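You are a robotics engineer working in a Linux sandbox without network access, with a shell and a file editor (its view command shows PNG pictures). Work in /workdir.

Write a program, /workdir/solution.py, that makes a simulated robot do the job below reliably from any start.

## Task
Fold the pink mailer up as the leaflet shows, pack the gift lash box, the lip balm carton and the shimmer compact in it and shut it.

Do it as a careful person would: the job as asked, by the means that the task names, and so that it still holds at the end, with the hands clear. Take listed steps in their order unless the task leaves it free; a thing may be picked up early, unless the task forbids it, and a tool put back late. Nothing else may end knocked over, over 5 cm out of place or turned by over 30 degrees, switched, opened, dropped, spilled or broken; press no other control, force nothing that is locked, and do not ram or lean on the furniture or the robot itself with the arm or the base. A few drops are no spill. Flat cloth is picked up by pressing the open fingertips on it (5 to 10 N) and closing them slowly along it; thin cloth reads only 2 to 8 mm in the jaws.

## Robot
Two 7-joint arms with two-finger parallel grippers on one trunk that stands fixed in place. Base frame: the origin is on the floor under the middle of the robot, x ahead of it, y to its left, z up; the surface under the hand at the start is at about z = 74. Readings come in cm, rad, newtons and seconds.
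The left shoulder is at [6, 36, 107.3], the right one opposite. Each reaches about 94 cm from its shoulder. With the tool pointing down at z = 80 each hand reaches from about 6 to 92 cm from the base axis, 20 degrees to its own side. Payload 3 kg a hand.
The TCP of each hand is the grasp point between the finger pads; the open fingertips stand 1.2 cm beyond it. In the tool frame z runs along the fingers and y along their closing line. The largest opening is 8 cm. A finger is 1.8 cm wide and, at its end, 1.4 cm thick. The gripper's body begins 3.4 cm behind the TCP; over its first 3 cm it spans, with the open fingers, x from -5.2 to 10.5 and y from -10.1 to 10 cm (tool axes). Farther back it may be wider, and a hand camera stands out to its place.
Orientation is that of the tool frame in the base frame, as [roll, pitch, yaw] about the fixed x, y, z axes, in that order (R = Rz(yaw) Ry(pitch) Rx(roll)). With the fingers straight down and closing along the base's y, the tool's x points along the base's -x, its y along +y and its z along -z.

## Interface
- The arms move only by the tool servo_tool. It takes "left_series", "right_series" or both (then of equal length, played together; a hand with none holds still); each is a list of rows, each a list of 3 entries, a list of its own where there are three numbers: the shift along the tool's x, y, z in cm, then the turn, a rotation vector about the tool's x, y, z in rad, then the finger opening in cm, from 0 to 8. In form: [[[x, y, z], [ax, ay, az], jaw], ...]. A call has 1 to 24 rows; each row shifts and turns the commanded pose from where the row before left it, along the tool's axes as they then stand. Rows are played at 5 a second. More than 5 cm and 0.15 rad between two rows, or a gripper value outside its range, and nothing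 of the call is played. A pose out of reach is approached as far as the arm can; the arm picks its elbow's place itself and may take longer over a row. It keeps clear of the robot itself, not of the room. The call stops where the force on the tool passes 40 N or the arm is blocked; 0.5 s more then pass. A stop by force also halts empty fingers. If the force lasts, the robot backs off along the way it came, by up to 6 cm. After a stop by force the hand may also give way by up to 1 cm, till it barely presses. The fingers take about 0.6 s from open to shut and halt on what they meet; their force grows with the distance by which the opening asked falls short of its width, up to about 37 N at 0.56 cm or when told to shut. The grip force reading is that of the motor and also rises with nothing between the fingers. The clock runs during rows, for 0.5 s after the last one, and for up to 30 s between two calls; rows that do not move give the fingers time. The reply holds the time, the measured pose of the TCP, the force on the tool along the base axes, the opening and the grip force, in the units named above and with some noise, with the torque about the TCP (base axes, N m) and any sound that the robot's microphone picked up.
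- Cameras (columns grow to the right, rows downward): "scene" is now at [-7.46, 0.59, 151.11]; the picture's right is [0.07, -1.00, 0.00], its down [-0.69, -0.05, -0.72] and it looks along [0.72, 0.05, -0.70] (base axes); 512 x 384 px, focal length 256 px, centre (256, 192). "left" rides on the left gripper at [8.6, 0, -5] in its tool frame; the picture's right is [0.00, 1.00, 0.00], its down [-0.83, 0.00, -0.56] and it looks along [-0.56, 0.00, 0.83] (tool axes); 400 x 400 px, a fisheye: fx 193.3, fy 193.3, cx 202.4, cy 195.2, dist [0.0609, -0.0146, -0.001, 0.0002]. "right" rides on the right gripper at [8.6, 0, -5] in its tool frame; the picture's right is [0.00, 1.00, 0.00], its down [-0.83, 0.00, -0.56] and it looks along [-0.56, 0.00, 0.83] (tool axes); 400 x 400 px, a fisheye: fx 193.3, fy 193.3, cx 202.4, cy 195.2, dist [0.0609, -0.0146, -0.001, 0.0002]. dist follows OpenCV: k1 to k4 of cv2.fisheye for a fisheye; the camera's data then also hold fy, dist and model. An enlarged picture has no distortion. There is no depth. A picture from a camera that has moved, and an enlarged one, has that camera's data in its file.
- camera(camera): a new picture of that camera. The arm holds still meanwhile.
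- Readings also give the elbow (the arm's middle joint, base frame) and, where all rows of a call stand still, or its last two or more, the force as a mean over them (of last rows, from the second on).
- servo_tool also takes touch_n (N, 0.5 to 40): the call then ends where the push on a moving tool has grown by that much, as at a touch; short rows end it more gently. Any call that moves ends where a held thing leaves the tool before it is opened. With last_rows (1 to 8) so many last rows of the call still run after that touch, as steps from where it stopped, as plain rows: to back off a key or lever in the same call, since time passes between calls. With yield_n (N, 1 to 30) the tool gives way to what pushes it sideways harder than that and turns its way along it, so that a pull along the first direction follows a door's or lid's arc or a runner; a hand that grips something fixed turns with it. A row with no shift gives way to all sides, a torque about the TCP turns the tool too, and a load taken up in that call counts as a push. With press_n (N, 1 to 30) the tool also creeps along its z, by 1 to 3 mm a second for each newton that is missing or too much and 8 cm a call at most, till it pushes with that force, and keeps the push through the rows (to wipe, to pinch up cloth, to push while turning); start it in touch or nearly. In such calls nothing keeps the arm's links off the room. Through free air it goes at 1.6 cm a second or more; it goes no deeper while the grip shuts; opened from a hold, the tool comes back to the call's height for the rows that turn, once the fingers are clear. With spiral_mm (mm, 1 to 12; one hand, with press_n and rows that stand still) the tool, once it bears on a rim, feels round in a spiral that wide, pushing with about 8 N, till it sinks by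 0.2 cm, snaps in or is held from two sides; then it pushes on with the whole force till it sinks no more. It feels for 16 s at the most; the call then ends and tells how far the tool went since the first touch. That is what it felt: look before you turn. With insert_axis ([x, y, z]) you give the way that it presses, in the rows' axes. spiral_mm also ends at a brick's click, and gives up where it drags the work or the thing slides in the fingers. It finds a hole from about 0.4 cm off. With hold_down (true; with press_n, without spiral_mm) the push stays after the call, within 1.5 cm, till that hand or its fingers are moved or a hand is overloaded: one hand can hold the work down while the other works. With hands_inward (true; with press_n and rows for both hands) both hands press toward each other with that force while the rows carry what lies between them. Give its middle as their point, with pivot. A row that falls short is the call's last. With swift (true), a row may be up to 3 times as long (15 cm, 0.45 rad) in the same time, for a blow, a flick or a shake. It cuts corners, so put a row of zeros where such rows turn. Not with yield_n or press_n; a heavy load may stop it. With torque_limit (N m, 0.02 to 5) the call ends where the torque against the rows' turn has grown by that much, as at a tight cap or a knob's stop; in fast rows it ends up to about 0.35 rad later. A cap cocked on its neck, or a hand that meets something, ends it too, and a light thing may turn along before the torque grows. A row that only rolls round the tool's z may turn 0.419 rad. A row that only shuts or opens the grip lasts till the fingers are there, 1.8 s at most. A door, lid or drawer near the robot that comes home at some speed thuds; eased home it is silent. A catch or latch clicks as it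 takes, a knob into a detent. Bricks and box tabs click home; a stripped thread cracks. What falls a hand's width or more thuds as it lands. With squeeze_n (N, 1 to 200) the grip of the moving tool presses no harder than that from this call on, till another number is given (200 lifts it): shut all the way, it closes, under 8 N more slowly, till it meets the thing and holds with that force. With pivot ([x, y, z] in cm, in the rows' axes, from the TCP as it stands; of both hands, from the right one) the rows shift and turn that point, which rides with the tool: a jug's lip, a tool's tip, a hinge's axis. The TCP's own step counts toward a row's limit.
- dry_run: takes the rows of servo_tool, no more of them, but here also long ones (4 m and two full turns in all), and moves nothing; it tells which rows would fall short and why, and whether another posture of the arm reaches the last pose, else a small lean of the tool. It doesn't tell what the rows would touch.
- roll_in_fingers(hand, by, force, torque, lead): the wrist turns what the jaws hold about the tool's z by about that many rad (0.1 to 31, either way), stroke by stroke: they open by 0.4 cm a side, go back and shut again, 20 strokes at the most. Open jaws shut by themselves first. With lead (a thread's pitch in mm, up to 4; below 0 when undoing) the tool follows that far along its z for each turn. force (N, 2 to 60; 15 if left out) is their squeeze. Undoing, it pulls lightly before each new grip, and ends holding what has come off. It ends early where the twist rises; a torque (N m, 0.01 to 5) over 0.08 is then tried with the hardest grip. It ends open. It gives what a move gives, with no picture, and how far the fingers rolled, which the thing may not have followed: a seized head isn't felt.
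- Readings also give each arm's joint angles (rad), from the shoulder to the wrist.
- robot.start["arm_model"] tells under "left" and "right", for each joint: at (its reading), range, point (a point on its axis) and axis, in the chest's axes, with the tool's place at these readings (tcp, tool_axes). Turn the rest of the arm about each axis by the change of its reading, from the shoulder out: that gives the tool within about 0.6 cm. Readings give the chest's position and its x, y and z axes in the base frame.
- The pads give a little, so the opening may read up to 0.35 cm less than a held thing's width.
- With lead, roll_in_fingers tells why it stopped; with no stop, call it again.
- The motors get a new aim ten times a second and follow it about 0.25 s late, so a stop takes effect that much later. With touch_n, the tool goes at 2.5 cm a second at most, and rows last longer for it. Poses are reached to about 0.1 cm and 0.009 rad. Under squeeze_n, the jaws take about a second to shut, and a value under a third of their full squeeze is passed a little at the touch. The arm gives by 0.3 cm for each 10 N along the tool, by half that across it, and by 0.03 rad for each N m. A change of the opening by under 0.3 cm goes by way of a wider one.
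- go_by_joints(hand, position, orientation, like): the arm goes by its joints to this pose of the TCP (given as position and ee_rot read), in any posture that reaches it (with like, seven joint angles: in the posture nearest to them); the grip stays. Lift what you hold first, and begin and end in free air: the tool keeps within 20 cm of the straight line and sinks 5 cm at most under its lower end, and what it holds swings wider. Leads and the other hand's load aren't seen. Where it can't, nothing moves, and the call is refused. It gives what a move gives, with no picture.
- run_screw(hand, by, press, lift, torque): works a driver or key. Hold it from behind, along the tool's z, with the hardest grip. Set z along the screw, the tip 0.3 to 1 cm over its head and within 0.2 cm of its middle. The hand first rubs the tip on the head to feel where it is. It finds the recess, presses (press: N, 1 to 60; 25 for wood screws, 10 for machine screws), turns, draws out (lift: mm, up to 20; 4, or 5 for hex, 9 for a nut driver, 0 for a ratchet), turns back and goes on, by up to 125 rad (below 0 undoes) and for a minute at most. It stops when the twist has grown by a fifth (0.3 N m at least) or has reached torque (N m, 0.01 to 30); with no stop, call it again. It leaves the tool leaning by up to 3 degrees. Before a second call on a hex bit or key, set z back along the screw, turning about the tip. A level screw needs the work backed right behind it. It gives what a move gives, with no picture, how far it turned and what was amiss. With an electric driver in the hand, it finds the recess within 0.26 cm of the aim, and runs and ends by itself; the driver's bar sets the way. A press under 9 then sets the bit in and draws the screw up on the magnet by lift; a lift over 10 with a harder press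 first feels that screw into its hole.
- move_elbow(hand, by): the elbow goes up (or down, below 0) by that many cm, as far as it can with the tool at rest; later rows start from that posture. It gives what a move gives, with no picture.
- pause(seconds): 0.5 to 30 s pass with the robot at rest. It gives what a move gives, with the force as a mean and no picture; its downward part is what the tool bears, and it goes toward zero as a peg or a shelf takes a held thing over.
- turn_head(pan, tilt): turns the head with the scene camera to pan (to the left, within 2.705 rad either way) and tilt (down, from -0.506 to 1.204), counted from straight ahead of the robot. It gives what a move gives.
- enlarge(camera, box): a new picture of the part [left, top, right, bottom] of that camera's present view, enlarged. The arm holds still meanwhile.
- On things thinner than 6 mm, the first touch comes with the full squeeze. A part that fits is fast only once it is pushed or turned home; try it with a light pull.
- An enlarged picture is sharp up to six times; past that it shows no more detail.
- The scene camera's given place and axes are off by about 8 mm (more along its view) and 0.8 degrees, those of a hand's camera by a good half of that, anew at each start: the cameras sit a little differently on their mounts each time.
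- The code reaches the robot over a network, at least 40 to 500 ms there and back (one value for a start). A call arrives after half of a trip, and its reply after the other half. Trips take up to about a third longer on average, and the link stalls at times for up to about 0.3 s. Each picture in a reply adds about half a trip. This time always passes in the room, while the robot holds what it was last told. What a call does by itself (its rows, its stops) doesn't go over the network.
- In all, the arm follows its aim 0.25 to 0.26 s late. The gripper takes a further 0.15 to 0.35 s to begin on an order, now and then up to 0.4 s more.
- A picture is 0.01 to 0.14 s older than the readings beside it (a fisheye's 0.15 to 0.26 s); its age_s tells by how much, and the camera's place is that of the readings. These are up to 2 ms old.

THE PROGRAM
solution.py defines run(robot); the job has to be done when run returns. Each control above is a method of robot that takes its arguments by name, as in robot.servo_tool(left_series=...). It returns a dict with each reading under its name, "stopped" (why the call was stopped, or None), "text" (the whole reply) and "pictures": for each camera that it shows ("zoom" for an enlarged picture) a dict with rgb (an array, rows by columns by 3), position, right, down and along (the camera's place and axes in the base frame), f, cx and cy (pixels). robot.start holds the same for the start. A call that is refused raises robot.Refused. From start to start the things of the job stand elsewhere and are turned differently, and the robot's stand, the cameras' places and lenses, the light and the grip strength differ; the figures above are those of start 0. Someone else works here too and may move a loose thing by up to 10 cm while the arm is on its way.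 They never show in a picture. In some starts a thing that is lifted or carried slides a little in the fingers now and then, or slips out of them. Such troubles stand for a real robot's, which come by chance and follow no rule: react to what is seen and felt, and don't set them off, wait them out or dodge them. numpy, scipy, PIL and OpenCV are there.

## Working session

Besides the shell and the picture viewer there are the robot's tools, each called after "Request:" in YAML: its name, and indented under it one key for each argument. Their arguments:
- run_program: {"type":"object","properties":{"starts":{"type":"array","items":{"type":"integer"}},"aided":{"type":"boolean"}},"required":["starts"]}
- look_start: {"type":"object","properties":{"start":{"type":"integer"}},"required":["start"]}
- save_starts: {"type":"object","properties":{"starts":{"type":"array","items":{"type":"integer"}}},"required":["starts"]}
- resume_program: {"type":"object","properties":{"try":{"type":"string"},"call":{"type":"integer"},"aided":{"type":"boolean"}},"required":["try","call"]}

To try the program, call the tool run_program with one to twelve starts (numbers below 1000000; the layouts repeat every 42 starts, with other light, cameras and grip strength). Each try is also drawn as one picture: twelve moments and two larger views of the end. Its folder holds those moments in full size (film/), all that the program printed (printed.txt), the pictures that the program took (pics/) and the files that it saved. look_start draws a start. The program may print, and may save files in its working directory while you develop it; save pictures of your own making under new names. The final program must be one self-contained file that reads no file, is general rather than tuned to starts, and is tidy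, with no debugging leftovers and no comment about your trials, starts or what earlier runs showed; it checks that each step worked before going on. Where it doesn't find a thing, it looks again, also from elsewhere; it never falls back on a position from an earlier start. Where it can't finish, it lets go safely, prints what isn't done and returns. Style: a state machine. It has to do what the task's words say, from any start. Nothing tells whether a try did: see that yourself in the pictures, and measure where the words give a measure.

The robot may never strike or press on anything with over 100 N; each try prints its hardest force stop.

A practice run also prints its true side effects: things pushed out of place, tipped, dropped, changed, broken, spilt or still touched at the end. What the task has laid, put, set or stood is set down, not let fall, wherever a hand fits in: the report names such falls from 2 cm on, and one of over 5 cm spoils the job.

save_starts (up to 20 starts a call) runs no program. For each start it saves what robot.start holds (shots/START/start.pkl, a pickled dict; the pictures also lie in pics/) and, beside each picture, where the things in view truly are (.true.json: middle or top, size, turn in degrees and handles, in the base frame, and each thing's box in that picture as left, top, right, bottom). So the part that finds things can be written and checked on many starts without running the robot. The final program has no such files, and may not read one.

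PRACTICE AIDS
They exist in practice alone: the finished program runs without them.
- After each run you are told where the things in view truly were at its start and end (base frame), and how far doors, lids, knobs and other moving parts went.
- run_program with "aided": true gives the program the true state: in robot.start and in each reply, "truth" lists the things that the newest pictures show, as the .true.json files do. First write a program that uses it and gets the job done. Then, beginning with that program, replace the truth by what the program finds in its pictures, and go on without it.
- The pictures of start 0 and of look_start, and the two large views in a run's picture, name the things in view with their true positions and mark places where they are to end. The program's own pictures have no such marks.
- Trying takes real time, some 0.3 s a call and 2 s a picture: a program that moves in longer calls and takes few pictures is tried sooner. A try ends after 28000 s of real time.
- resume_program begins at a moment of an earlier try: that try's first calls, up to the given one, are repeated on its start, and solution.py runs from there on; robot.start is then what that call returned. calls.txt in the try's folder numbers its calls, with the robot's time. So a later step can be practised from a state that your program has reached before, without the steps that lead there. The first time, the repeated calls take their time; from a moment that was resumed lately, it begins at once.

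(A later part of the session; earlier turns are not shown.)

```bash
cd /workdir && cat src/b_vision.py src/c_table.py src/f_plan.py
```

```text
# ---------------------------------------------------------------- seeing

MOUNT_DOUBT = {'scene': vec(1.2, 1.2, 1.8, 1, 1, 1), 'left': np.full(6, 0.6), 'right': np.full(6, 0.6)}


class View:
    """A picture, with colours taken relative to the table and its camera's mounting error allowed for."""

    def __init__(self, picture, camera, mounts, arms):
        self.picture, self.camera, self.mounts = picture, camera, mounts
        self.arms = arms[np.linalg.norm(arms[:, :3] - picture['position'], axis=1) > 4]
        self.given_axes = np.array([picture[key] for key in ('right', 'down', 'along')], float)
        self.rgb = self.balanced(np.asarray(picture['rgb'], np.float32))
        red, green, blue = cv2.split(cv2.GaussianBlur(self.rgb, (0, 0), 0.6))
        excess = red - green
        self.pink = np.maximum(excess - np.maximum(abs(blue - green - 0.15 * excess) - 0.3 * excess - 3, 0), 0)
        self.is_pink = np.clip(self.pink / (red + green + 20) * 20 - 0.6, 0, 1)

    @staticmethod
    def balanced(rgb):
        pixels = cv2.blur(rgb, (5, 5))[::4, ::4].reshape(-1, 3)
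        pixels = pixels[pixels[:, 1] > 0.6 * np.percentile(pixels[:, 1], 85)]
        redness = pixels[:, 0] / (pixels[:, 1] + 1)
        low, high = np.percentile(redness, (10, 35))
        grey = np.median(pixels[(redness >= low) & (redness <= high)], axis=0)
        return rgb * (grey[1] / (grey + 1e-3))

    def pose(self, mounts=None):
        error = (mounts or self.mounts)[self.camera]
        return self.picture['position'] + error[:3] @ self.given_axes, turn_by(error[3:]) @ self.given_axes

    def project(self, points, mounts=None):
        eye, axes = self.pose(mounts)
        local, data = (points - eye) @ axes.T, self.picture
        if data.get('model') == 'fisheye':
            angle = np.arctan2(np.hypot(local[..., 0], local[..., 1]), local[..., 2])
            radius = angle * np.polyval([*data['dist'][::-1], 1], np.minimum(angle, 1.6) ** 2)
            flat = unit(local[..., :2]) * radius[..., None]
        else:
            flat = local[..., :2] / np.maximum(local[..., 2:], 1e-3)
        return flat * (data['f'], data.get('fy', data['f'])) + (data['cx'] - 0.5, data['cy'] - 0.5)

    def shows(self, pixels):
        return ((pixels > 3) & (pixels < np.array(self.pink.shape[::-1]) - 4)).all(-1)

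    def behind_arms(self, points):
        eye = self.pose()[0]
        lines, centres = points - eye, self.arms[:, :3] - eye
        part = np.clip(lines @ centres.T / (lines ** 2).sum(1)[:, None], 0, 1)
        return (np.linalg.norm(part[..., None] * lines[:, None] - centres, axis=2) < self.arms[:, 3] + 0.3).any(1)

    @staticmethod
    def sample(image, pixels):
        return map_coordinates(image, [pixels[..., 1], pixels[..., 0]], order=1, mode='constant')

    def from_above(self, image, centre, half, height, step):
        """The picture laid on a level plane; gives the new picture and the place of each of its pixels."""
        x, y = np.meshgrid(*[np.arange(c - h, c + h, step) for c, h in zip(centre, half)], indexing='ij')
        places = np.dstack([x, y, np.full_like(x, height)])
        pixels = self.project(places).astype(np.float32)
        return cv2.remap(image, pixels[..., 0], pixels[..., 1], cv2.INTER_LINEAR), places


class Edges:
    """Points on the mailer's outlines at which a view should show pink on one side only."""

    def __init__(self, mailer, view, panels=None, clear=0.4):
        eye, placed = view.pose()[0], mailer.placements()
        parts = []
        for name in panels or PANELS:
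            panel, (rotation, shift) = PANELS[name], placed[name]
            sight = unit((eye - shift) @ rotation - panel.rim)
            rim = panel.rim + np.sign(sight[:, 2:]) * UP * CARD / 2
            cut_shows = panel.cut & ((sight * panel.outward).sum(1) > 0.35)
            parts.append((np.full(len(rim), name, object), rim, rim @ rotation.T + shift,
                          panel.outward @ rotation.T, cut_shows, abs(sight[:, 2]) > 0.12))
        names, flat, points, outward, cut_shows, broad = [np.concatenate(column) for column in zip(*parts)]
        pixels = view.project(points)
        tangent = unit(view.project(points + 0.1 * np.cross(outward, np.array([placed[n][0][:, 2] for n in names])))
                       - pixels)
        normal = tangent[:, ::-1] * (1, -1)
        normal *= np.sign(((view.project(points + 0.1 * outward) - pixels) * normal).sum(1))[:, None]
        hidden = self.first_hit(placed, eye, points - 0.25 * outward, names) < 0.995
        free = np.isinf(self.first_hit(placed, eye, points + clear * outward, names))
        keep = broad & ~hidden & (free | cut_shows) & view.shows(pixels) & ~view.behind_arms(points)
        self.view, self.names, self.flat, self.free = view, names[keep], flat[keep], free[keep]
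        self.points, self.outward, self.pixels, self.normal = points[keep], outward[keep], pixels[keep], normal[keep]
        self.scale = view.picture['f'] / np.linalg.norm(self.points - eye, axis=1)

    @staticmethod
    def first_hit(placed, eye, targets, own):
        """Where each sight line first meets another panel, as a part of the way to its target."""
        first = np.full(len(targets), np.inf)
        for name, (rotation, shift) in placed.items():
            start, line = (eye - shift) @ rotation, (targets - eye) @ rotation
            part = (CARD / 2 - start[2]) / np.where(abs(line[:, 2]) < 1e-6, 1e-6, line[:, 2])
            hit = PANELS[name].covers(start + part[:, None] * line, 0.05) & (part > 0) & (own != name)
            first = np.where(hit, np.minimum(first, part), first)
        return first

    def points_of(self, mailer):
        points = np.zeros_like(self.flat)
        for name, (rotation, shift) in mailer.placements().items():
            chosen = self.names == name
            points[chosen] = self.flat[chosen] @ rotation.T + shift
        return points

    def match(self, reach):
        """For each point, the offset in pixels to the best fall of pink within reach, and how clear that is."""
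        spans = np.maximum(reach * self.scale, 2.0)
        steps = np.arange(-np.ceil(spans.max(initial=2)) - 2, np.ceil(spans.max(initial=2)) + 2.1, 0.5)
        profile = self.view.sample(self.view.pink, self.pixels[:, None] + steps[:, None] * self.normal[:, None])
        inside, outside, steps = profile[:, :-6], profile[:, 6:], steps[3:-3]
        fall = inside - outside
        clarity = fall / (inside + 6)
        merit = np.where(abs(steps) <= spans[:, None], fall * np.maximum(clarity, 0), 0)
        best = (merit * (1 - 0.4 * (steps / spans[:, None]) ** 2)).argmax(1).clip(1, len(steps) - 2)
        rows = np.arange(len(best))
        before, peak, after = (fall[rows, best + k] for k in (-1, 0, 1))
        fine = np.clip((after - before) / np.maximum(2 * (2 * peak - before - after), 1e-3), -1, 1)
        return steps[best] + 0.5 * fine, np.where(peak > 6, np.clip(clarity[rows, best] * 3 - 0.75, 0, 1), 0)

    def support(self, reach=0.15):
        """How many of the points lie on a pink edge."""
        offset, clarity = self.match(reach)
        return (clarity * np.exp(-0.5 * (offset / np.maximum(reach * self.scale, 1.5)) ** 2)).sum()


def place_mailer(mailer, view, reach, yaw_reach):
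    """The place near the mailer's at which its outline best encloses the view's pink."""
    edges = Edges(mailer, view, clear=1.2)
    every = max(1, edges.free.sum() // 90)
    points, outward = edges.points[edges.free][::every], edges.outward[edges.free][::every]
    if len(points) < 10:
        return mailer
    probes = mailer.frame.to_local(np.array([points - outward, points + 1.2 * outward]))
    grid = np.arange(-reach, reach + 0.1, 1.0)
    shifts = np.array([(x, y, 0) for x in grid for y in grid])
    best = -np.inf, mailer.frame
    for yaw in mailer.frame.yaw + np.arange(-yaw_reach, yaw_reach + 0.1, 3):
        turned = Frame(mailer.frame.x, mailer.frame.y, yaw).to_base(probes)
        seen = view.sample(view.is_pink, view.project(turned + shifts[:, None, None])).mean(2)
        scores = seen[:, 0] - seen[:, 1]
        if scores.max() > best[0]:
            best = scores.max(), Frame(*(mailer.frame.origin + shifts[scores.argmax()])[:2], wrap(yaw))
    return mailer.but(frame=best[1])


def fit_mailer(mailer, views, folds=(), cameras=(), reaches=(1.5, 0.8, 0.4, 0.25), panels=None):
    """Fits the mailer's place, the named folds and the named cameras' mounting errors to the views' edges."""
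    mounts = views[0].mounts
    start = np.r_[mailer.frame.x, mailer.frame.y, mailer.frame.yaw, [mailer.folds[name] for name in folds],
                  np.zeros(6 * len(cameras))]
    doubt = np.concatenate([vec(5, 5, 15), np.full(len(folds), 6.0)] + [MOUNT_DOUBT[name] for name in cameras])

    def unpack(values):
        errors = values[3 + len(folds):].reshape(-1, 6)
        return (mailer.but(dict(zip(folds, values[3:])), Frame(*values[:3])), mounts | dict(zip(cameras, errors)))

    values = np.concatenate([start[:3 + len(folds)]] + [mounts[name] for name in cameras])
    for reach in reaches:
        all_edges = [Edges(unpack(values)[0], view, panels) for view in views]
        offsets, clarity = map(np.concatenate, zip(*[edges.match(reach) for edges in all_edges]))
        width = np.concatenate([np.maximum(0.3 * reach * edges.scale, 0.4) for edges in all_edges])

        def misses(trial):
            shape, errors = unpack(trial)
            return np.concatenate([((edges.view.project(edges.points_of(shape), errors) - edges.pixels)
                                    * edges.normal).sum(1) for edges in all_edges]) - offsets

        miss = misses(values)
        slopes = np.transpose([(misses(values + 0.01 * step) - miss) / 0.01 for step in np.eye(len(values))])
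        change = np.zeros(len(values))
        for spread in (4, 2, 1, 1, 1):
            weights = clarity / (width ** 2 + ((miss + slopes @ change) / spread) ** 2)
            change = np.linalg.solve((slopes.T * weights) @ slopes + np.diag(doubt ** -2.0),
                                     (start - values) / doubt ** 2 - (slopes.T * weights) @ miss)
        values = values + change
        mounts.update(unpack(values)[1])
    return unpack(values)[0]


def agreement(mailer, views, panels=None):
    """The part of the expected edges that the views bear out."""
    all_edges = [Edges(mailer, view, panels) for view in views]
    return sum(edges.support(0.25) for edges in all_edges) / max(sum(len(edges.flat) for edges in all_edges), 8)


def likeliest(mailer, views, choices):
    """The mailer with that one of the sets of folds which the views bear out best."""
    panels = list(dict.fromkeys(member for name in choices[0] for member in family(name)))

    def score(folds):
        all_edges = [Edges(mailer.but(folds), view, panels) for view in views]
        return sum(edges.support(0.35) - 0.3 * len(edges.flat) for edges in all_edges)

    return mailer.but(max(choices, key=score))


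def search_blank(view):
    """The flat blank's rough place, from the pink patches on the table."""
    pink, places = view.from_above(view.is_pink, (62, 10), (42, 62), TABLE, 1.0)
    density = cv2.blur(pink, (25, 25))
    centre = places.reshape(-1, 3)[density.argmax()]
    guesses = [place_mailer(Mailer(Frame(centre[0], centre[1], yaw).moved(0, -4)), view, 7, 15)
               for yaw in range(0, 360, 30)]
    guesses = [fit_mailer(guess, [view], reaches=(2.5, 1.5, 0.8)) for guess in guesses]
    return max(guesses, key=lambda guess: Edges(guess, view).support(0.5))


class Eyes:
    """The three cameras, and their mounting errors as far as these are known."""

    def __init__(self, arms):
        self.arms, self.overview = arms, None
        self.mounts = {camera: np.zeros(6) for camera in MOUNT_DOUBT}

    def view(self, camera):
        return View(self.arms.call('camera', camera=camera)['pictures'][camera], camera, self.mounts, self.arms.balls())

    def turn_head(self, pan, tilt):
        self.arms.call('turn_head', pan=pan, tilt=tilt)
        self.overview = self.view('scene')

    def zoom(self, point, half):
        """An enlarged picture from the head, reaching this far to both sides of the point."""
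        eye, axes = self.overview.pose()
        size = vec(*self.overview.pink.shape[::-1])
        reach = np.minimum(self.overview.picture['f'] * half / ((point - eye) @ axes[2]) * vec(1, 0.75), size / 2)
        middle = np.clip(self.overview.project(point), reach, size - reach)
        reply = self.arms.call('enlarge', camera='scene', box=[*(middle - reach).tolist(), *(middle + reach).tolist()])
        return View(reply['pictures']['zoom'], 'scene', self.mounts, self.arms.balls())

    def round_mailer(self, mailer):
        """A view of the mailer from each camera, the head's first."""
        corners = np.vstack(mailer.outlines())
        middle = (corners.min(0) + corners.max(0)) / 2
        half = np.linalg.norm(corners - middle, axis=1).max() + 7
        return [self.zoom(middle, half)] + [self.view(hand) for hand in HAND.values()]

    def calibrate(self, mailer, hand_views, head_view):
        """Finds the cameras' mounting errors from several views of the flat blank; gives the blank's place."""
        mailer = fit_mailer(place_mailer(mailer, hand_views[0], 8, 12), hand_views[:1])
        mailer = fit_mailer(mailer, hand_views, cameras=('left', 'right'), reaches=(2, 1.2, 0.7, 0.4, 0.25, 0.25))
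        seen = fit_mailer(place_mailer(mailer, head_view, 5, 6), [head_view])
        self.mounts['scene'][:3] += head_view.given_axes @ (mailer.frame.origin - seen.frame.origin)
        return fit_mailer(mailer, hand_views + [head_view], cameras=tuple(MOUNT_DOUBT),
                          reaches=(1.5, 0.8, 0.4, 0.25, 0.25))


def follow_mailer(mailer, views, doubts, loose, cameras=()):
    """The mailer as the views show it. Each doubt lists sets of folds to choose among; loose folds are refined."""
    unsure = {member for choices in doubts for name in choices[0] for member in family(name)}
    sure = [name for name in PANELS if name not in unsure]
    best = -1.0, mailer
    for reach, yaw_reach in ((0, 0), (4, 12), (12, 36)):
        trial = place_mailer(mailer, views[0], reach, yaw_reach) if reach else mailer
        trial = fit_mailer(trial, views, reaches=(1.5, 0.8, 0.5), panels=sure)
        for choices in doubts:
            trial = likeliest(trial, views, choices)
        trial = fit_mailer(trial, views, loose, cameras, reaches=(0.8, 0.5, 0.3, 0.25))
        best = max(best, (agreement(trial, views), trial), key=lambda pair: pair[0])
        if best[0] > 0.5:
            break
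    if best[0] < 0.25:
        raise Trouble('the mailer is not seen where it should be')
    return best[1]

# ---------------------------------------------------------------- the gifts and the table

BOARD = 0.6
TALL = 27.0


class Gift:
    """One of the things to pack: its colour, its outline (x across the jaws) and its place in the mailer."""

    HEIGHT = 1.6

    def __init__(self, name, colour, width, length, slot):
        self.name, self.colour, self.width, self.slot, self.round = name, colour, width, slot, length is None
        outline = ([(width / 2 * cos(a), width / 2 * sin(a)) for a in range(0, 360, 15)] if self.round
                   else rectangle(-width / 2, width / 2, -length / 2, length / 2))
        self.corners = np.array([(x, y, z) for x, y in outline for z in (0, self.HEIGHT)])
        self.area = cv2.contourArea(np.float32(outline))

    def mask(self, view):
        low, high, vivid = self.colour
        hue, saturation, value = cv2.split(cv2.cvtColor(cv2.GaussianBlur(view.rgb, (0, 0), 0.8), cv2.COLOR_RGB2HSV))
        return np.float32((hue > low) & (hue < high) & (saturation > vivid) & (value > 28))

    def find(self, view, centre, half, base=TABLE + BOARD):
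        """The frame of the gift, which lies about at this height; None if it is not seen."""
        step = 0.1 if max(half) < 20 else 0.25
        mask, places = view.from_above(self.mask(view), centre, half, base + self.HEIGHT, step)
        mask = cv2.morphologyEx(np.uint8(mask > 0.5), cv2.MORPH_OPEN, np.ones((round(0.2 / step) | 1,) * 2))
        mask = cv2.morphologyEx(mask, cv2.MORPH_CLOSE, np.ones((round(1.5 / step) | 1,) * 2))
        eye, found = view.pose()[0], []
        for contour in cv2.findContours(mask, cv2.RETR_EXTERNAL, cv2.CHAIN_APPROX_SIMPLE)[0]:
            hull = cv2.convexHull(contour)
            if 0.45 < cv2.contourArea(hull) * step ** 2 / self.area < 2.6:
                line = cv2.polylines(np.zeros_like(mask), [hull], True, 1)
                rim = places[line > 0, :2][::max(1, int(line.sum()) // 120)]
                found += [self.fit(rim, eye, base, yaw) for yaw in ((0,) if self.round else (0, 45, 90, 135))]
        frame, miss = min(found, key=lambda fit: fit[1], default=(None, np.inf))
        return frame if miss < 0.45 else None

    def fit(self, rim, eye, base, yaw):
        def misses(values):
            corners = Frame(*values).to_base(self.corners) + (base - TABLE) * UP
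            shadow = eye + (corners - eye) * (base + self.HEIGHT - eye[2]) / (corners[:, 2:] - eye[2])
            hull = shadow[cv2.convexHull(np.float32(shadow[:, :2]), returnPoints=False)[:, 0], :2]
            normals = unit((np.roll(hull, -1, axis=0) - hull)[:, ::-1] * (1, -1))
            return ((rim[:, None] - hull) * normals).sum(2).max(1) + 0.04

        result = least_squares(misses, [*rim.mean(0), yaw], loss='soft_l1', f_scale=0.1, x_scale=(1, 1, 15),
                               max_nfev=25)
        return Frame(*result.x), np.abs(result.fun).mean()

    def lies_in(self, frame, view):
        """Whether the view shows the gift inside the mailer."""
        mask, places = view.from_above(self.mask(view), frame.origin[:2], (12, 12), TABLE + CARD + self.HEIGHT, 0.2)
        inside = (abs(frame.to_local(places)[..., :2]) < (9.5, 6.5)).all(-1)
        return mask[inside].sum() * 0.2 ** 2 > 0.25 * self.area


GIFTS = [Gift('gift lash box', (245, 305, 0.3), 4.5, 8.5, -5.1),
         Gift('lip balm carton', (150, 200, 0.3), 4.5, 6.0, 5.1),
         Gift('shimmer compact', (24, 60, 0.42), 5.0, None, 0.0)]


class Table:
    """The table's front edge and what stands on it: the gifts, the low board under them and the tall leaflet."""

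    def __init__(self, view, gift_view, mailer):
        rgb, places = view.from_above(view.rgb, (64, 8), (44, 54), TABLE, 0.5)
        red, green, blue = cv2.split(cv2.GaussianBlur(rgb, (0, 0), 1.0))
        local = mailer.frame.to_local(places.reshape(-1, 3))
        blank = np.any([panel.covers(local, 0.8) for panel in PANELS.values()], axis=0).reshape(red.shape)
        tint = np.hypot(red - green, green - blue) / (green + 10)
        level = np.median(green[(tint < 0.04) & ~blank])
        bare = (tint < 0.055) & (green > 0.55 * level)
        top = (bare | blank)[:, abs(places[0, :, 1] - 15) < 40].mean(1) > 0.6
        self.edge = places[np.convolve(top, np.ones(8), 'valid').argmax(), 0, 0]
        self.gifts = {}
        self.find_gifts(gift_view, GIFTS)
        taken = np.uint8(~bare & ~blank & (places[..., 0] > self.edge + 1.5))
        points = places[cv2.morphologyEx(taken, cv2.MORPH_OPEN, np.ones((3, 3))) > 0][::3]
        points = points[view.shows(view.project(points)) & ~view.behind_arms(points)]
        low = (points[:, 1] < -30) | (points[:, 0] < 68)
        for frame in self.gifts.values():
            low |= np.linalg.norm(points - frame.origin, axis=1) < 12
        self.low, self.tall = points[low], points[~low]

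    def find_gifts(self, view, gifts):
        """Notes where the view shows these gifts; gives those that it does show."""
        depth = (98 - self.edge) / 2
        found = {gift: gift.find(view, (self.edge + depth, -5), (depth, 56)) for gift in gifts}
        self.gifts.update({gift: frame for gift, frame in found.items() if frame})
        return [gift for gift in gifts if found[gift]]

    def obstacles(self):
        """For each height, the places that are taken up to it."""
        spots = [frame.to_base(np.linspace(first, second, 5)) for gift, frame in self.gifts.items()
                 for first, second in itertools.combinations(gift.corners[::6 if gift.round else 2], 2)]
        return {BOARD: self.low, BOARD + Gift.HEIGHT: np.vstack(spots or [self.low[:0]]), TALL: self.tall}

# ---------------------------------------------------------------- finding room on the table

STRETCH = 75.5


class Footprint:
    """The room that the mailer and the hands at work on it take up, wherever on the table it is put."""

    CELL, HALF = 0.5, 80

    def __init__(self, frame, outlines, poses, table):
        self.obstacles, self.gaps = table.obstacles(), {}
        self.wrists = [(side, frame.to_local(pose.wrist())) for side, pose in poses]
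        balls = np.vstack([pose.balls() for _, pose in poses])
        for height in self.obstacles:
            taken, top = np.zeros([round(2 * self.HALF / self.CELL)] * 2, np.uint8), TABLE + height + 0.3
            for outline in outlines:
                if outline[:, 2].min() < top:
                    cv2.fillConvexPoly(taken, self.cells(frame.to_local(outline)), 1)
            for ball in balls[balls[:, 2] - balls[:, 3] < top]:
                radius = np.sqrt(ball[3] ** 2 - max(ball[2] - top, 0) ** 2)
                cv2.circle(taken, self.cells(frame.to_local(ball[:3])).tolist(), round(radius / self.CELL), 1, -1)
            self.gaps[height] = self.CELL * (cv2.distanceTransform(1 - taken, cv2.DIST_L2, 3)
                                             - cv2.distanceTransform(taken, cv2.DIST_L2, 3))

    def cells(self, points):
        return np.int32(np.clip(points[..., :2] + self.HALF, 0, 2 * self.HALF - 1) / self.CELL + 0.5)

    def clearance(self, frame):
        cells = {height: self.cells(frame.to_local(points)) for height, points in self.obstacles.items()}
        return min(self.gaps[height][at[:, 1], at[:, 0]].min(initial=50) for height, at in cells.items())

    def stretch(self, frame):
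        return max(np.linalg.norm(frame.to_base(wrist) - SHOULDER[side]) for side, wrist in self.wrists)

    def strain(self, frame):
        """Zero where the work has room and is within reach, and the larger the less that is so."""
        return max(2.5 - self.clearance(frame), 0) ** 2 + max(self.stretch(frame) - STRETCH, 0) ** 2


def choose_place(mailer, poses, wish, table):
    """Where the mailer should stand, square to the robot and near the wished place, for work with these poses."""
    footprint = Footprint(mailer.frame, mailer.outlines(), poses, table)

    def cost(frame):
        return (2 * footprint.strain(frame) + 5 * max(table.edge + 9 - frame.x, 0) ** 2
                + 0.1 * (frame.x - wish[0]) ** 2 + 0.02 * (frame.y - wish[1]) ** 2 + 0.06 * wrap(frame.yaw + 90) ** 2)

    best = min((Frame(x, y, yaw) for x in range(40, 62) for y in range(8, 44) for yaw in (-98, -90, -82)), key=cost)
    return mailer.frame if cost(mailer.frame) < cost(best) + 1.2 else best


def plan_route(mailer, side, grasp, goal, table):
    """Frames through which one hand drags the mailer to its goal, round whatever stands on the table."""
    start = mailer.frame
    footprint = Footprint(start, mailer.outlines(), [(side, grasp)], table)

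    def route(via, spacing):
        return [first.toward(second, part) for first, second in ((start, via), (via, goal))
                for part in np.linspace(0, 1, int(first.gap(second, 20) / spacing) + 2)[1:]]

    def cost(via):
        frames = route(via, 4.0)
        return 0.05 * (start.gap(via) + via.gap(goal)) + np.max(
            [footprint.strain(frame) + max(table.edge + 7.5 - frame.x, 0) ** 2 for frame in frames]) + sum(
            max(1 - footprint.clearance(frame), 0) for frame in frames)

    middle = start.toward(goal, 0.5)
    vias = [Frame(middle.x + x, middle.y + y, start.toward(goal, part).yaw)
            for x in range(-12, 13, 4) for y in range(-12, 13, 4) for part in (0, 0.5, 1)]
    return route(min(vias, key=cost), 2.0)


def choose_x(frame, work, wish, table):
    """Where along the front wall a hand has most room for some work; work(x) gives the poses."""
    return min((-6, -4.4, -2, 0, 2, 3, 4.4, 6),
               key=lambda x: Footprint(frame, [], work(x), table).strain(frame) + 0.02 * (x - wish) ** 2)


def front_wall_work(frame, side, x):
    return [(side, at_edge(frame, x, 1, 7, 0)), (side, at_edge(frame, x, -1, 6, 0.6, 6, -5, 16)),
            (side, at_edge(frame, x, -1, 0, 4.85)), (-side, on_floor(frame, -side, -0.4 * x))]


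def back_wall_work(frame):
    return [(-1, under_wing(frame, 18, 1.2, 45)), (-1, under_wing(frame, 13, 1.2, 45)), (-1, behind_wing(frame, 32)),
            (-1, behind_wing(frame, 140)), (1, round_front(frame, 1, 3, 58)), (1, amid_floor(frame)),
            (1, on_right_flap(frame)), (1, on_back(frame, 158))]


def ear_work(frame, side):
    return [(-side, round_front(frame, -side, -6 * side, HELD))] + [(side, pose) for pose in (
        [on_front_ear(frame, side, angle).shifted(frame.along(side * out, 0, 0))
         for angle, out in ((-14, 4), (-14, 0), (72, 8), (158, 0))]
        + [behind_back_ear(frame, side, 90, angle).shifted(frame.along(side * out, 0, 0))
           for angle, out in ((-60, 6), (-60, 0), (38, 6), (72, 0))] + [on_back_ear(frame, side, 90, 149)])]


def side_work(frame, side):
    return [(-side, round_front(frame, -side, -6 * side, HELD)), (side, under_flap(frame, side, 26.5, 1.6)),
            (side, under_flap(frame, side, 21.8, 1.6)), (side, round_ridge(frame, side, 1, 2))] + [
        (side, on_flap(frame, side, angle, 8)) for angle in (14, 25, 40)]


def lid_work(frame):
    return [(1, over_slot(frame, -5, 2.2)), (1, round_front(frame, 1, 5, HELD)), (1, on_ridge(frame, -0.5)),
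            (1, round_wing(frame, 1, 0, 19, 3, 4)), (-1, on_tuck(frame, -4, 30, 0, 0))]
```

```bash
cd /workdir && cat dev/debug.py lg.sh build.sh; ./lg.sh 054 170
```

```text
# ======== debug layer (never in the final program)
import pickle, traceback, time as _time
np.set_printoptions(precision=2, suppress=True, linewidth=200)
OVERRIDE = @OVERRIDE@
MAXFAIL = @MAXFAIL@
STOP = @STOP@
TN = {'front wall': 'front', 'back wall': 'back', 'lid': 'lid', 'tuck flap': 'tuck'}
for _h in ('left', 'right'):
    TN.update({f'{_h} front ear': f'{_h} front ear', f'{_h} back ear': f'{_h} back ear', f'{_h} outer wall': f'{_h} outer',
               f'{_h} wall top': f'{_h} ridge', f'{_h} inner wall': f'{_h} inner', f'{_h} lid wing': f'{_h} wing'})
PIV = {'back wall': (0, 6.4), 'front wall': (0, -6.4), 'left outer wall': (-10.33, 0), 'right outer wall': (10.33, 0)}
class D: T = {}; fresh = {}; n = 0; looks = 0; views = None; fails = 0; job = None
def sh(name): return ''.join(w[0] for w in name.split()) if ' ' in name else name[:2]
def fr(f): return f'({f.x:.1f},{f.y:.1f},{f.yaw:.1f})'
_call = Arms.call
def call(self, control, **k):
    D.n += 1; r = _call(self, control, **k)
    t = r.get('truth')
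    if t and r.get('pictures'):
        for x in (t.get('things', []) if isinstance(t, dict) else t): D.T[x['name']] = x; D.fresh[x['name']] = x
    for l in r['text'].splitlines():
        if l.startswith('heard'): print(f'  #{D.n}', l[:80])
    if r.get('stopped'): print(f'  #{D.n} STOP', r['stopped'][:110])
    return r
Arms.call = call
_move = Arms.move
def move(self, paths, step=3.0, **o):
    import sys
    f = sys._getframe(1)
    while f.f_code.co_name in ('go', 'grip', 'move'): f = f.f_back
    try: _move(self, paths, step, **o)
    finally:
        for s in paths:
            p = self.pose(s); g = paths[s][-1]; e = p.position - g.position; F = self.force(s)
            a = np.degrees(Rotation.from_matrix(p.axes.T @ g.axes).magnitude())
            hot = np.linalg.norm(F) > 33 or (np.linalg.norm(F) < 6 and (np.linalg.norm(e) > 0.45 or a > 2.5))
            print(('!' if hot else '.') + f' #{D.n} {f.f_code.co_name}:{f.f_lineno} {HAND[s][0]} e{e} {a:.0f}d F{np.round(F)} w{self.width(s):.2f}/{float(self.read(s, "finger_force")):.0f}'
                  + (f' q{np.round(self.read(s, "joint angles"), 1)}' if hot else ''))
Arms.move = move
def true_mailer(m):
    T = D.fresh
    if 'pink mailer' not in T: return None, {}
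    c = T['pink mailer']; A = [(0, 0)]; B = [c['centre'][:2]]; yaw = c['yaw']
    for n, x in T.items():
        if n[12:] in PIV: A.append(PIV[n[12:]]); B.append(x['pivot'][:2])
    A = np.array(A, float); B = np.array(B); a = A - A.mean(0); b = B - B.mean(0)
    if len(A) > 2: yaw += np.clip(wrap(np.degrees(np.arctan2((a[:, 0] * b[:, 1] - a[:, 1] * b[:, 0]).sum(), (a * b).sum())) - yaw), -.5, .5)
    folds = {TN[n[12:]]: x['now'] for n, x in T.items() if n[12:] in TN and 'now' in x}
    return Frame(*(B.mean(0) - turn(UP, yaw)[:2, :2] @ A.mean(0)), yaw), folds
_round = Eyes.round_mailer
def round_mailer(self, m):
    D.fresh = {}; D.views = _round(self, m); return D.views
Eyes.round_mailer = round_mailer
_follow = follow_mailer
def follow_mailer(mailer, views, doubts, loose, cameras=()):
    import sys
    f = sys._getframe(2); G, folds = true_mailer(mailer); D.looks += 1; mounts = {k: v.copy() for k, v in views[0].mounts.items()}
    pickle.dump(dict(views=[(v.picture, v.camera, v.arms) for v in views], mounts=mounts, frame=(mailer.frame.x, mailer.frame.y, mailer.frame.yaw),
                     folds=mailer.folds, doubts=doubts, loose=loose, cameras=cameras, true=G and (G.x, G.y, G.yaw), true_folds=folds, things=dict(D.fresh),
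                     where=f.f_code.co_name, call=D.n), open(f'look{D.looks:02d}.pkl', 'wb'))
    t = _time.process_time()
    try: m = _follow(mailer, views, doubts, loose, cameras)
    except Trouble:
        print('LOOK FAILED')
        if not (OVERRIDE and G): raise
        m = mailer
    out = f'L{D.looks} #{D.n} t{D.job.arms.readings["time_s"]:.0f} {f.f_code.co_name} a{agreement(m, views):.2f} {_time.process_time() - t:.0f}s '
    if G:
        out += f'{fr(G)} err{np.r_[G.to_local(m.frame.origin)[:2], wrap(m.frame.yaw - G.yaw)]} '
        out += ' '.join(f'{sh(n)}={a:.0f}' + (f'({m.folds[n]:.0f})' if abs(m.folds[n] - a) > 4 else '') for n, a in folds.items() if abs(a) > 2 or abs(m.folds[n]) > 4)
        if OVERRIDE:
            m = m.but({n: a for n, a in folds.items() if abs(m.folds[n] - a) > 5 and (n in loose or abs(a) > 8) and not (n == 'front' and D.job.holder)}, G if G.gap(m.frame) > 0.5 else None)
    else: out += fr(m.frame) + ' ' + ' '.join(f'{sh(n)}={a:.0f}' for n, a in m.folds.items() if abs(a) > 2)
    print(out); return m
class Halt(Exception): pass
def _wrap(name):
    old = getattr(Job, name)
    def new(self, *a):
        D.job = self; print(f'== {name} {[getattr(x, "name", x) for x in a]} #{D.n} t{self.arms.readings["time_s"]:.0f}')
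        if name == STOP: raise Halt()
        try: r = old(self, *a)
        except Trouble as e:
            D.fails += 1
            if D.fails >= MAXFAIL:
                print('TROUBLE', e); self.eyes.round_mailer(self.mailer) if self.mailer else None; G, folds = true_mailer(None)
                print('   true', G and fr(G), ' '.join(f'{sh(n)}={x:.0f}' for n, x in folds.items() if abs(x) > 2)); raise Halt()
            raise
        if name == 'survey':
            G, _ = true_mailer(None)
            print('   survey', fr(self.frame), G and np.r_[G.to_local(self.frame.origin)[:2], wrap(self.frame.yaw - G.yaw)], 'edge', self.table.edge, *[fr(f) for f in self.table.gifts.values()])
        if name == 'pack' and a[0].name in D.T: x = D.T[a[0].name]; print('   lies', self.frame.to_local(np.array(x['centre'])), x['yaw'])
        pickle.dump({k: v for k, v in dump_state(self).items()}, open(f'state{D.n}.pkl', 'wb'))
        return r
    setattr(Job, name, new)
def dump_state(j):
    tf = lambda f: (f.x, f.y, f.yaw)
    return dict(frame=tf(j.frame), folds=j.mailer.folds, mounts=j.eyes.mounts, holder=j.holder, grasp=j.grasp and (j.grasp.position, j.grasp.axes), latched=j.latched,
                unpacked=[GIFTS.index(g) for g in j.unpacked], edge=j.table.edge, low=j.table.low, tall=j.table.tall, gifts={GIFTS.index(g): tf(f) for g, f in j.table.gifts.items()},
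                aims={s: (p.position, p.axes, p.jaw) for s, p in j.arms.aims.items()}) if j.table else {}
for _n in ('survey', 'fold_front', 'fold_back', 'fold_ears', 'fold_side', 'pack', 'fold_tuck', 'fold_wing', 'shut', 'recover'): _wrap(_n)
_run = run
def run(robot):
    try: _run(robot)
    except Halt: print('HALT')
    except Exception: print(traceback.format_exc())
    for _ in range(40): print(' ' * 100)
#!/bin/bash
# ./lg.sh RUN [width] : brief logs of all starts of a run
cd /workdir; for d in runs/$1_*; do echo "--- $d"; grep -v '^ *$' $d/printed.txt | grep -v '^\. ' | cut -c1-${2:-170}; done
#!/bin/bash
# ./build.sh            -> final program ; ./build.sh debug OVERRIDE MAXFAIL STOP
cd /workdir; cat src/*.py > solution.py
if [ "$1" = debug ]; then sed "s/@OVERRIDE@/${2:-1}/; s/@MAXFAIL@/${3:-1}/; s/@STOP@/'${4:-none}'/" dev/debug.py >> solution.py; fi
python3 -m py_compile solution.py && wc -l solution.py
--- runs/054_start1
== survey [] #0 t0
   survey (56.0,10.0,-85.6) [-0.01  0.04 -0.05] edge 32.5 (69.9,-25.0,170.6) (61.2,-23.9,169.8) (52.3,-22.8,-18.4)
== fold_front [] #16 t28
L1 #25 t48 fold_front a0.58 1s (55.9,10.0,-85.5) err[-0.01  0.05 -0.08] 
L2 #48 t97 fold_front a0.86 1s (56.0,10.1,-85.0) err[0.02 0.06 0.01] 
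== fold_back [] #48 t97
! #59 let_go:1123 r e[ 0.82 -0.01 -0.66] 0d F[0. 0. 1.] w5.98/0 q[ 1.2  0.5  0.   2.  -1.1  0.7  0.5]
L3 #63 t128 square_up a0.87 1s (47.1,24.1,-89.7) err[ 0.02  0.06 -0.01] fr=53
L4 #95 t200 fold_back a0.90 2s (46.9,23.7,-85.0) err[ 0.02 -0.03 -0.23] lw=4(11) ba=132 li=5(9)
L5 #107 t240 fold_back a0.89 6s (38.8,22.1,-73.1) err[0.07 0.07 0.08] 
TROUBLE the back wall does not stay up
   true (38.8,22.1,-73.1) 
HALT
--- runs/054_start16
== survey [] #0 t0
   survey (40.1,17.2,-67.2) [0.06 0.   0.12] edge 22.5 (50.6,-18.0,65.1) (46.8,-25.9,64.2) (43.0,-33.8,6.6)
== fold_front [] #17 t26
L1 #25 t45 fold_front a0.58 1s (40.1,17.3,-67.3) err[ 0.06 -0.01  0.04] 
  #32 STOP stopped in row 8 (right hand): the force on the tool passed its limit at 40 N (the readings are from after the
! #32 lift_front:1227 r e[-0.44 -0.26 -0.02] 0d F[ 0. -0. -0.] w2.05/0 q[ 0.7  0.5  0.3  2.3 -0.5  0.3  1. ]
TROUBLE a move was stopped (stopped in row 8 (right hand): the force on the tool passed its limit at 40 N (the readings are from after the stop); the commanded pose is no
   true (40.1,17.3,-67.5) 
HALT
--- runs/054_start26
== survey [] #0 t0
   survey (55.3,11.2,27.9) [0.07 0.02 0.25] edge 27.5 (46.2,-14.6,108.9) (49.5,-22.8,107.3) (52.5,-30.9,22.6)
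== fold_front [] #17 t28
L1 #26 t48 fold_front a0.69 1s (55.2,11.2,27.7) err[0.06 0.02 0.21] 
L2 #47 t94 fold_front a0.90 1s (55.2,11.2,27.7) err[0.09 0.01 0.04] fr=54
== fold_back [] #47 t94
! #60 let_go:1123 r e[ 1.12  0.   -0.87] 0d F[-1. -1. -0.] w5.97/0 q[ 2.3  1.  -1.   2.1  0.4  0.4 -0.4]
L3 #65 t138 square_up a0.87 1s (47.3,24.1,-90.6) err[-0.05  0.06  0.11] 
L4 #95 t207 fold_back a0.89 1s (46.9,23.8,-86.4) err[-0.07 -0.02  0.17] lw=4(14) ba=132 li=5
L5 #106 t244 fold_back a0.90 4s (39.4,22.3,-74.5) err[0.01 0.1  0.16] 
TROUBLE the back wall does not stay up
   true (39.4,22.3,-74.5) 
HALT
--- runs/054_start9
== survey [] #0 t0
   survey (59.1,-0.4,-11.3) [0.08 0.17 0.2 ] edge 28.0 (42.8,-34.0,100.1) (41.0,-25.5,100.0) (39.2,-16.8,-16.0)
== fold_front [] #17 t26
L1 #25 t43 fold_front a0.67 1s (59.0,-0.5,-11.5) err[0.08 0.22 0.26] 
L2 #46 t84 fold_front a0.83 1s (59.0,-0.4,-11.4) err[0.07 0.18 0.05] fr=52
== fold_back [] #46 t84
! #59 let_go:1123 r e[ 1.37 -0.03 -1.14] 1d F[ 0.  1. -0.] w5.96/0 q[ 2.3  1.  -1.1  2.1  0.5  0.5 -0.5]
L3 #64 t121 square_up a0.87 1s (46.9,23.9,-90.0) err[-0.14  0.12  0.15] fr=52
L4 #95 t184 fold_back a0.88 2s (46.5,23.6,-85.5) err[-0.2  -0.04  0.34] lw=4(12) ba=131 li=5
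L5 #106 t219 fold_back a0.90 7s (38.1,21.8,-71.3) err[-0.08  0.15  0.08] 
TROUBLE the back wall does not stay up
   true (38.1,21.8,-71.3) 
HALT
```

```bash
cd /workdir && grep -v '^ *$' runs/054_start1/printed.txt | sed -n '/== fold_back/,$p' | cut -c1-150; echo; grep -v '^ *$' runs/054_start16/printed.txt | tail -14 | cut -c1-170; ls runs/054_start1 runs/054_start1/film
```

```text
== fold_back [] #48 t97
. #50 take_front:1097 r e[-0.08  0.02  0.1 ] 0d F[-0.  0.  1.] w5.95/0
. #51 take_front:1098 r e[-0.01  0.08  0.01] 0d F[-0.  1.  0.] w5.95/0
. #52 take_front:1099 r e[-0.01  0.06  0.03] 0d F[ 0.  1. -0.] w0.22/45
. #53 step_aside:1087 l e[ 0.14  0.05 -0.03] 0d F[-0.  0. -1.] w8.00/0
. #55 carry:1134 r e[0.11 0.12 0.02] 0d F[-0. -1. -0.] w0.26/45
. #56 withdraw:1083 l e[ 0.03 -0.11  0.01] 0d F[ 0. -0. -1.] w8.00/0
. #57 stand_front:1112 r e[0.09 0.04 0.05] 0d F[ 0. -1. -1.] w0.24/45
. #58 let_go:1121 r e[0.06 0.05 0.04] 0d F[-1. -0.  0.] w5.98/0
! #59 let_go:1123 r e[ 0.82 -0.01 -0.66] 0d F[0. 0. 1.] w5.98/0 q[ 1.2  0.5  0.   2.  -1.1  0.7  0.5]
. #60 withdraw:1083 r e[ 0.   -0.11 -0.3 ] 0d F[ 0.  0. -0.] w7.98/0
L3 #63 t128 square_up a0.87 1s (47.1,24.1,-89.7) err[ 0.02  0.06 -0.01] fr=53
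. #64 take_front:1097 r e[ 0.19 -0.02  0.01] 0d F[-0. -0.  1.] w5.97/0
. #65 take_front:1098 r e[ 0.07 -0.07 -0.01] 0d F[-0. -0.  0.] w5.97/0
. #66 take_front:1099 r e[ 0.06 -0.    0.31] 0d F[ 0. -1.  4.] w0.28/45
. #67 stand_front:1112 r e[0.09 0.05 0.29] 0d F[1. 0. 5.] w0.28/45
. #69 start_back:1316 l e[ 0.04 -0.24  0.06] 0d F[-0. -1.  1.] w0.00/33
. #70 start_back:1317 r e[-0.01 -0.04 -0.11] 0d F[-0. -1. -1.] w0.28/45
. #71 start_back:1318 l e[-0.16 -0.13 -0.05] 0d F[0. 0. 0.] w0.00/33
. #72 start_back:1320 l e[-0.    0.04 -0.03] 0d F[ 0.  1. -0.] w0.00/34
. #72 start_back:1320 r e[0.13 0.03 0.24] 1d F[-0. -2.  6.] w0.28/45
. #73 start_back:1323 r e[0.11 0.04 0.25] 1d F[-1. -1. -0.] w5.98/0
. #74 start_back:1325 r e[ 0.02 -0.11 -0.06] 1d F[-1.  0.  0.] w7.99/0
. #75 rest_on:723 r e[ 0.2  -0.1  -0.01] 0d F[1. 1. 1.] w7.98/0
. #76 rest_on:724 r e[ 0.2  -0.1   0.29] 0d F[ 2. -2.  6.] w7.99/0
. #77 bear:717 r e[0.24 0.03 0.36] 0d F[ 2. -0.  8.] w7.98/0
. #78 bear:717 r e[0.25 0.12 0.46] 1d F[2. 1. 7.] w7.98/0
. #79 bear:717 r e[0.27 0.15 0.53] 0d F[ 1.  2. 10.] w7.96/0
. #80 bear:717 r e[0.27 0.13 0.71] 0d F[ 3.  3. 12.] w7.96/0
. #81 bear:717 r e[0.23 0.09 0.86] 0d F[ 1.  1. 15.] w7.96/0
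. #82 start_back:1327 l e[ 0.07 -0.04  0.1 ] 0d F[1. 1. 0.] w0.00/33
. #83 start_back:1328 r e[ 0.04 -0.11 -0.15] 0d F[-0.  0. -1.] w7.99/0
. #84 start_back:1329 r e[ 0.07 -0.12 -0.26] 0d F[-0.  0. -0.] w7.99/0
. #85 fold_back:1282 r e[ 0.06 -0.13 -0.16] 0d F[-0.  1.  0.] w7.99/0
. #86 rest_on:723 r e[-0.01 -0.13 -0.21] 0d F[-0.  0.  1.] w7.99/0
. #87 rest_on:724 r e[-0.   -0.07  0.31] 0d F[-4. -4. 11.] w7.99/0
. #88 bear:717 r e[0.15 0.09 0.63] 0d F[ 0.  0. 14.] w7.99/1
. #89 bear:717 r e[0.18 0.11 0.79] 0d F[ 0.  1. 18.] w7.99/0
. #90 fold_back:1285 l e[-0.02 -0.09  0.07] 0d F[ 2. -1.  1.] w0.00/33
. #91 fold_back:1287 r e[-0.05 -0.06 -0.15] 0d F[-1. -1. -0.] w7.99/0
. #92 fold_back:1291 r e[ 0.22 -0.25 -0.18] 0d F[-0.  1.  0.] w7.99/0
L4 #95 t200 fold_back a0.90 2s (46.9,23.7,-85.0) err[ 0.02 -0.03 -0.23] lw=4(11) ba=132 li=5(9)
. #97 fold_back:1296 r e[-0.18  0.19  0.11] 0d F[ 0. -1.  0.] w7.99/0
. #100 fold_back:1298 r e[-0.13  0.11 -0.02] 0d F[ 0. -2.  0.] w7.99/0
. #101 fold_back:1299 l e[-0.14 -0.05  0.11] 0d F[ 0.  1. -1.] w0.00/33
. #102 withdraw:1083 r e[-0.21  0.02  0.04] 0d F[0. 0. 0.] w7.99/0
. #104 withdraw:1083 l e[ 0.04 -0.01 -0.04] 0d F[-0.  0.  0.] w7.91/0
L5 #107 t240 fold_back a0.89 6s (38.8,22.1,-73.1) err[0.07 0.07 0.08] 
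TROUBLE the back wall does not stay up
   true (38.8,22.1,-73.1) 
HALT

. #21 fold_front:1203 l e[-0.09  0.11 -0.04] 0d F[ 0. -1.  0.] w8.00/0
. #22 fold_front:1204 r e[-0.08 -0.25 -0.11] 0d F[-0. -0.  0.] w2.05/0
L1 #25 t45 fold_front a0.58 1s (40.1,17.3,-67.3) err[ 0.06 -0.01  0.04] 
. #26 rest_on:723 l e[-0.03  0.01 -0.13] 0d F[-1. -0. -0.] w8.00/0
. #27 rest_on:724 l e[-0.01  0.04  0.33] 0d F[-1. -1. 11.] w8.00/0
. #28 bear:717 l e[0.12 0.01 0.68] 0d F[ 0. -1. 25.] w8.00/0
. #29 bear:717 l e[0.05 0.08 0.42] 0d F[-1.  2. 18.] w8.00/0
. #30 lift_front:1224 r e[ 0.02 -0.15 -0.13] 0d F[0. 0. 1.] w2.05/0
. #31 lift_front:1225 r e[ 0.02 -0.06 -0.02] 0d F[1. 1. 1.] w2.05/0
  #32 STOP stopped in row 8 (right hand): the force on the tool passed its limit at 40 N (the readings are from after the
! #32 lift_front:1227 r e[-0.44 -0.26 -0.02] 0d F[ 0. -0. -0.] w2.05/0 q[ 0.7  0.5  0.3  2.3 -0.5  0.3  1. ]
TROUBLE a move was stopped (stopped in row 8 (right hand): the force on the tool passed its limit at 40 N (the readings are from after the stop); the commanded pose is no
   true (40.1,17.3,-67.5) 
HALT
runs/054_start1:
calls.txt
film
film.png
look01.pkl
look02.pkl
look03.pkl
look04.pkl
look05.pkl
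pics
printed.txt
solution.py
state16.pkl
state48.pkl

runs/054_start1/film:
00_0s.png
01_20s.png
02_32s.png
03_55s.png
04_79s.png
05_95s.png
06_113s.png
07_128s.png
08_154s.png
09_186s.png
10_217s.png
11_249s.png
```

```bash
cd /workdir && grep -n "def back_wall" -A62 dev/steps.py | cut -c1-210; grep -n "def hold_on\|def press_on\|def hold" -A14 dev/steps.py dev/lib.py | cut -c1-200
```

```text
53:def back_wall(b,F,h='left',g='right',top=150):
54-    s=-1
55-    def tool(phi,lead=0): return rot(Z,s*lead)@rot(F.d(0,s,0),phi)@F.tool(90+90*s)
56-    def S(a,r=13.8):
57-        lead=18*sin(a)*lerp(a,[35,70],[0,1]); phi=lerp(a,[90,140],[86,76])
58-        k=0.87*abs(cos(a))+1.4*abs(sin(a))+0.14
59-        return at(F.p(s*11.5,6.4+r*cos(a)+k*sin(a),0.14+r*sin(a)-k*cos(a)),tool(phi,lead),0)
60-    T=lambda x,w,phi: at(F.p(s*x,20.2,w),tool(phi),0)
61-    G=lambda t: (tilted(F,wall_grip(F,g,3,58,0),(1,0,0),30.8,-t)[0],wall_grip(F,g,3,58,0)[1],0)
62-    b.move(**{h:[T(18,12,45),T(18,1.2,45)],g:[G(0),G(0)]},quiet=True)
63-    b.go(g,*[G(t) for t in np.linspace(0,22,6)],quiet=True)
64-    b.go(h,T(13.2,1.2,45),step=1.2,quiet=True)
65-    t=np.linspace(0,1,13)[1:]
66-    b.move(**{h:[T(lerp(k,[0,1],[13.2,11.5]),lerp(k,[0,1],[1.2,5.8]),lerp(k,[0,1],[45,86])) for k in t],g:[G(22*(1-k)) for k in t]})
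67-    let_go_front(b,F,g,3,58); state(b,h,'let go')
68-    hold(b,g,F,(1,-0.5),F.tool(-90),n=15,z=1.2,up=12); state(b,h,'held')
69-    b.go(h,*[S(a) for a in range(32,86,4)],quiet=True)
70-    b.go(h,*[S(a) for a in (70,55,42,30)],quiet=True); state(b,h,'back off')
71-    b.shift(g,V(0,0,10),quiet=True)
72-    hold(b,g,F,(20.5,0),F.tool(0,-8),n=18,up=10); state(b,h,'held 2')
73-    b.go(h,*[S(a,lerp(a,[50,120],[14.3,13.4])) for a in range(40,141,5)],quiet=True); state(b,h,'140')
74-    P=lambda a: press_pose(F,a)
75-    b.shift(g,V(0,0,4),quiet=True); b.go(g,at(F.p(21,4,12),F.tool(10),8),at(F.p(19,10,12),F.tool(90),8),off(P(118),F.d(0,2,3)),quiet=True); state(b,g,'above',1); F1=true_frame(b); P=lambda a: press_pose(F1,a
76-    b.go(g,*[P(a) for a in np.linspace(118,146,8)],quiet=True); state(b,g,'146')
77-    b.go(g,*[P(a) for a in np.linspace(146.5,158,20)],quiet=True); state(b,g,'pressed'); b.wait(6); state(b,g,'pressed')
78-    b.go(g,*[P(a) for a in np.linspace(158,118,8)],off(P(118),F.d(0,2,3)),at(F.p(21,10,12),F.tool(90),8),at(F.p(28,0,16),F.tool(0),8),quiet=True)
79-    b.go(h,*[S(a,13.4) for a in np.linspace(140,75,14)],quiet=True); state(b,h,'rest')
80-    b.shift(h,F.d(s*10,0,4),quiet=True)
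81-def press_pose(F,a): return against(F.p(3,6.4+5.2*cos(a),0.14+5.2*sin(a)),F.d(0,-sin(a),cos(a)),F.tool(90),8)
82-def lean(F,cam,out=0,back=0,s=1):
83-    """hand heading cam, leaning toward the side s and toward the lid"""
84-    t=F.d(-back,s*out,0); return Rot.from_rotvec(np.radians(t)).as_matrix()@F.tool(cam)
85-def level(F,s,phi,az=0):
86-    """fingers pointing in from the side s, camera up; az swings the wrist to the front"""
87-    return rot(Z,-s*az)@rot(F.d(0,s,0),phi)@F.tool(90+90*s)
88-def against(c,n,R,jaw=0,one=None):
89-    """fingertips pushing along n on the plane through c; one: direction of the only finger that touches"""
90-    m=R.T@n; o=V(0.87*np.clip(m[0]*8,-1,1),(1.4 if one is None else 0.7)*np.clip(m[1]*3,-1,1),0)
91-    return at(c-n*(0.14+n@(R@o)),R,jaw,(0,0 if one is None else np.sign(R[:,1]@one)*(jaw/2+0.7),1.2))
92-def off(w,d,jaw=None): return (w[0]+d,w[1],w[2] if jaw is None else jaw)
93-def ear_pose(F,s,side,wall,a,R,height,r,*k):
94-    up=F.d(0,side*cos(wall),sin(wall)); inw=F.d(0,-side*sin(wall),cos(wall)); out=F.d(s,0,0)
95-    return against(F.p(10*s,6.4*side,0.14)+up*height+(out*cos(a)+inw*sin(a))*r,inw*cos(a)-out*sin(a),R,*k)
96-def grip_pose(F,s,x=6,a=88,jaw=0,z=0): return wall_grip(F,HAND[s],s*x,a,jaw,z=z)
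97-def bear(b,h,n):
98-    for i in range(3):
99-        f=b.force(h)[2]
100-        if abs(f-n)<3: break
101-        b.shift(h,V(0,0,-np.clip((n-f)/19,-0.5,0.6)),step=0.25,quiet=True)
102-    print('   bear',b.force(h))
103-def take_front(b,F,s,a=55,x=6):
104-    g=HAND[s]
105-    b.go(g,grip_pose(F,s,x,a,5,z=10),wall_grip(F,g,s*x,a,5,7.5),quiet=True)
106-    b.go(g,grip_pose(F,s,x,a,5 if a<80 else 3),step=1,quiet=True); b.grip(g,0,quiet=True)
107-    b.go(g,*[grip_pose(F,s,x,t) for t in np.linspace(a,88,7 if a<80 else 2)[1:]],quiet=True)
108-def move_box(b,F,G,s,x=6):
109-    n=int(max(np.linalg.norm(G.o-F.o)/1.5,abs(G.yaw-F.yaw)/3))+2
110-    P=[Frame(*(F.o+(G.o-F.o)*t)[:2],F.yaw+(G.yaw-F.yaw)*t) for t in np.linspace(0,1,n)]
111-    b.go(HAND[s],*[grip_pose(f,s,x,z=0.4) for f in P],grip_pose(G,s,x),quiet=True)
112-def leave_front(b,F,s,a=55,x=6):
113-    g=HAND[s]
114-    b.go(g,*[grip_pose(F,s,x,t) for t in np.linspace(88,a,5 if a<80 else 1)],grip_pose(F,s,x,a,3),quiet=True)
115-    b.go(g,wall_grip(F,g,s*x,a,3,8.5),off(wall_grip(F,g,s*x,a,3,8.5),F.d(0,-5,1)),off(grip_pose(F,s,x,88,3,z=10),F.d(s*16,-5,0)),quiet=True)
dev/lib.py:140:def hold(b,h,F,xy,R,n=20,z=0.28,up=8,jaw=8,side=V(0,0,0)):
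dev/lib.py-141-    low=abs(R[2,0])*0.87
dev/lib.py-142-    b.go(h,at(F.p(*xy,up),R,jaw),at(F.p(*xy,z+low+0.6),R,jaw),quiet=True)
dev/lib.py-143-    b.go(h,at(F.p(*xy,z+low),R,jaw),step=0.2,quiet=True)
dev/lib.py-144-    p,R=b.cmd[h]
dev/lib.py-145-    kw=dict(press_n=n,hold_down=True,insert_axis=[float(x) for x in R.T@V(0,0,-1)])
dev/lib.py-146-    out=p-V(6,36 if h=='left' else -36,0); out[2]=0; out/=np.linalg.norm(out)
dev/lib.py-147-    d=(side-0.3*n*out)/22
dev/lib.py-148-    b.go(h,*[(p+d*min(1,i/5),R,jaw) for i in range(1,10)],**kw)
dev/lib.py-149-def tail():
dev/lib.py-150-    for i in range(40): print(' '*100)
dev/lib.py-151-def run(robot):
dev/lib.py-152-    try: run_(robot)
dev/lib.py-153-    except Abort: print('ABORT')
dev/lib.py-154-    finally: tail()
```

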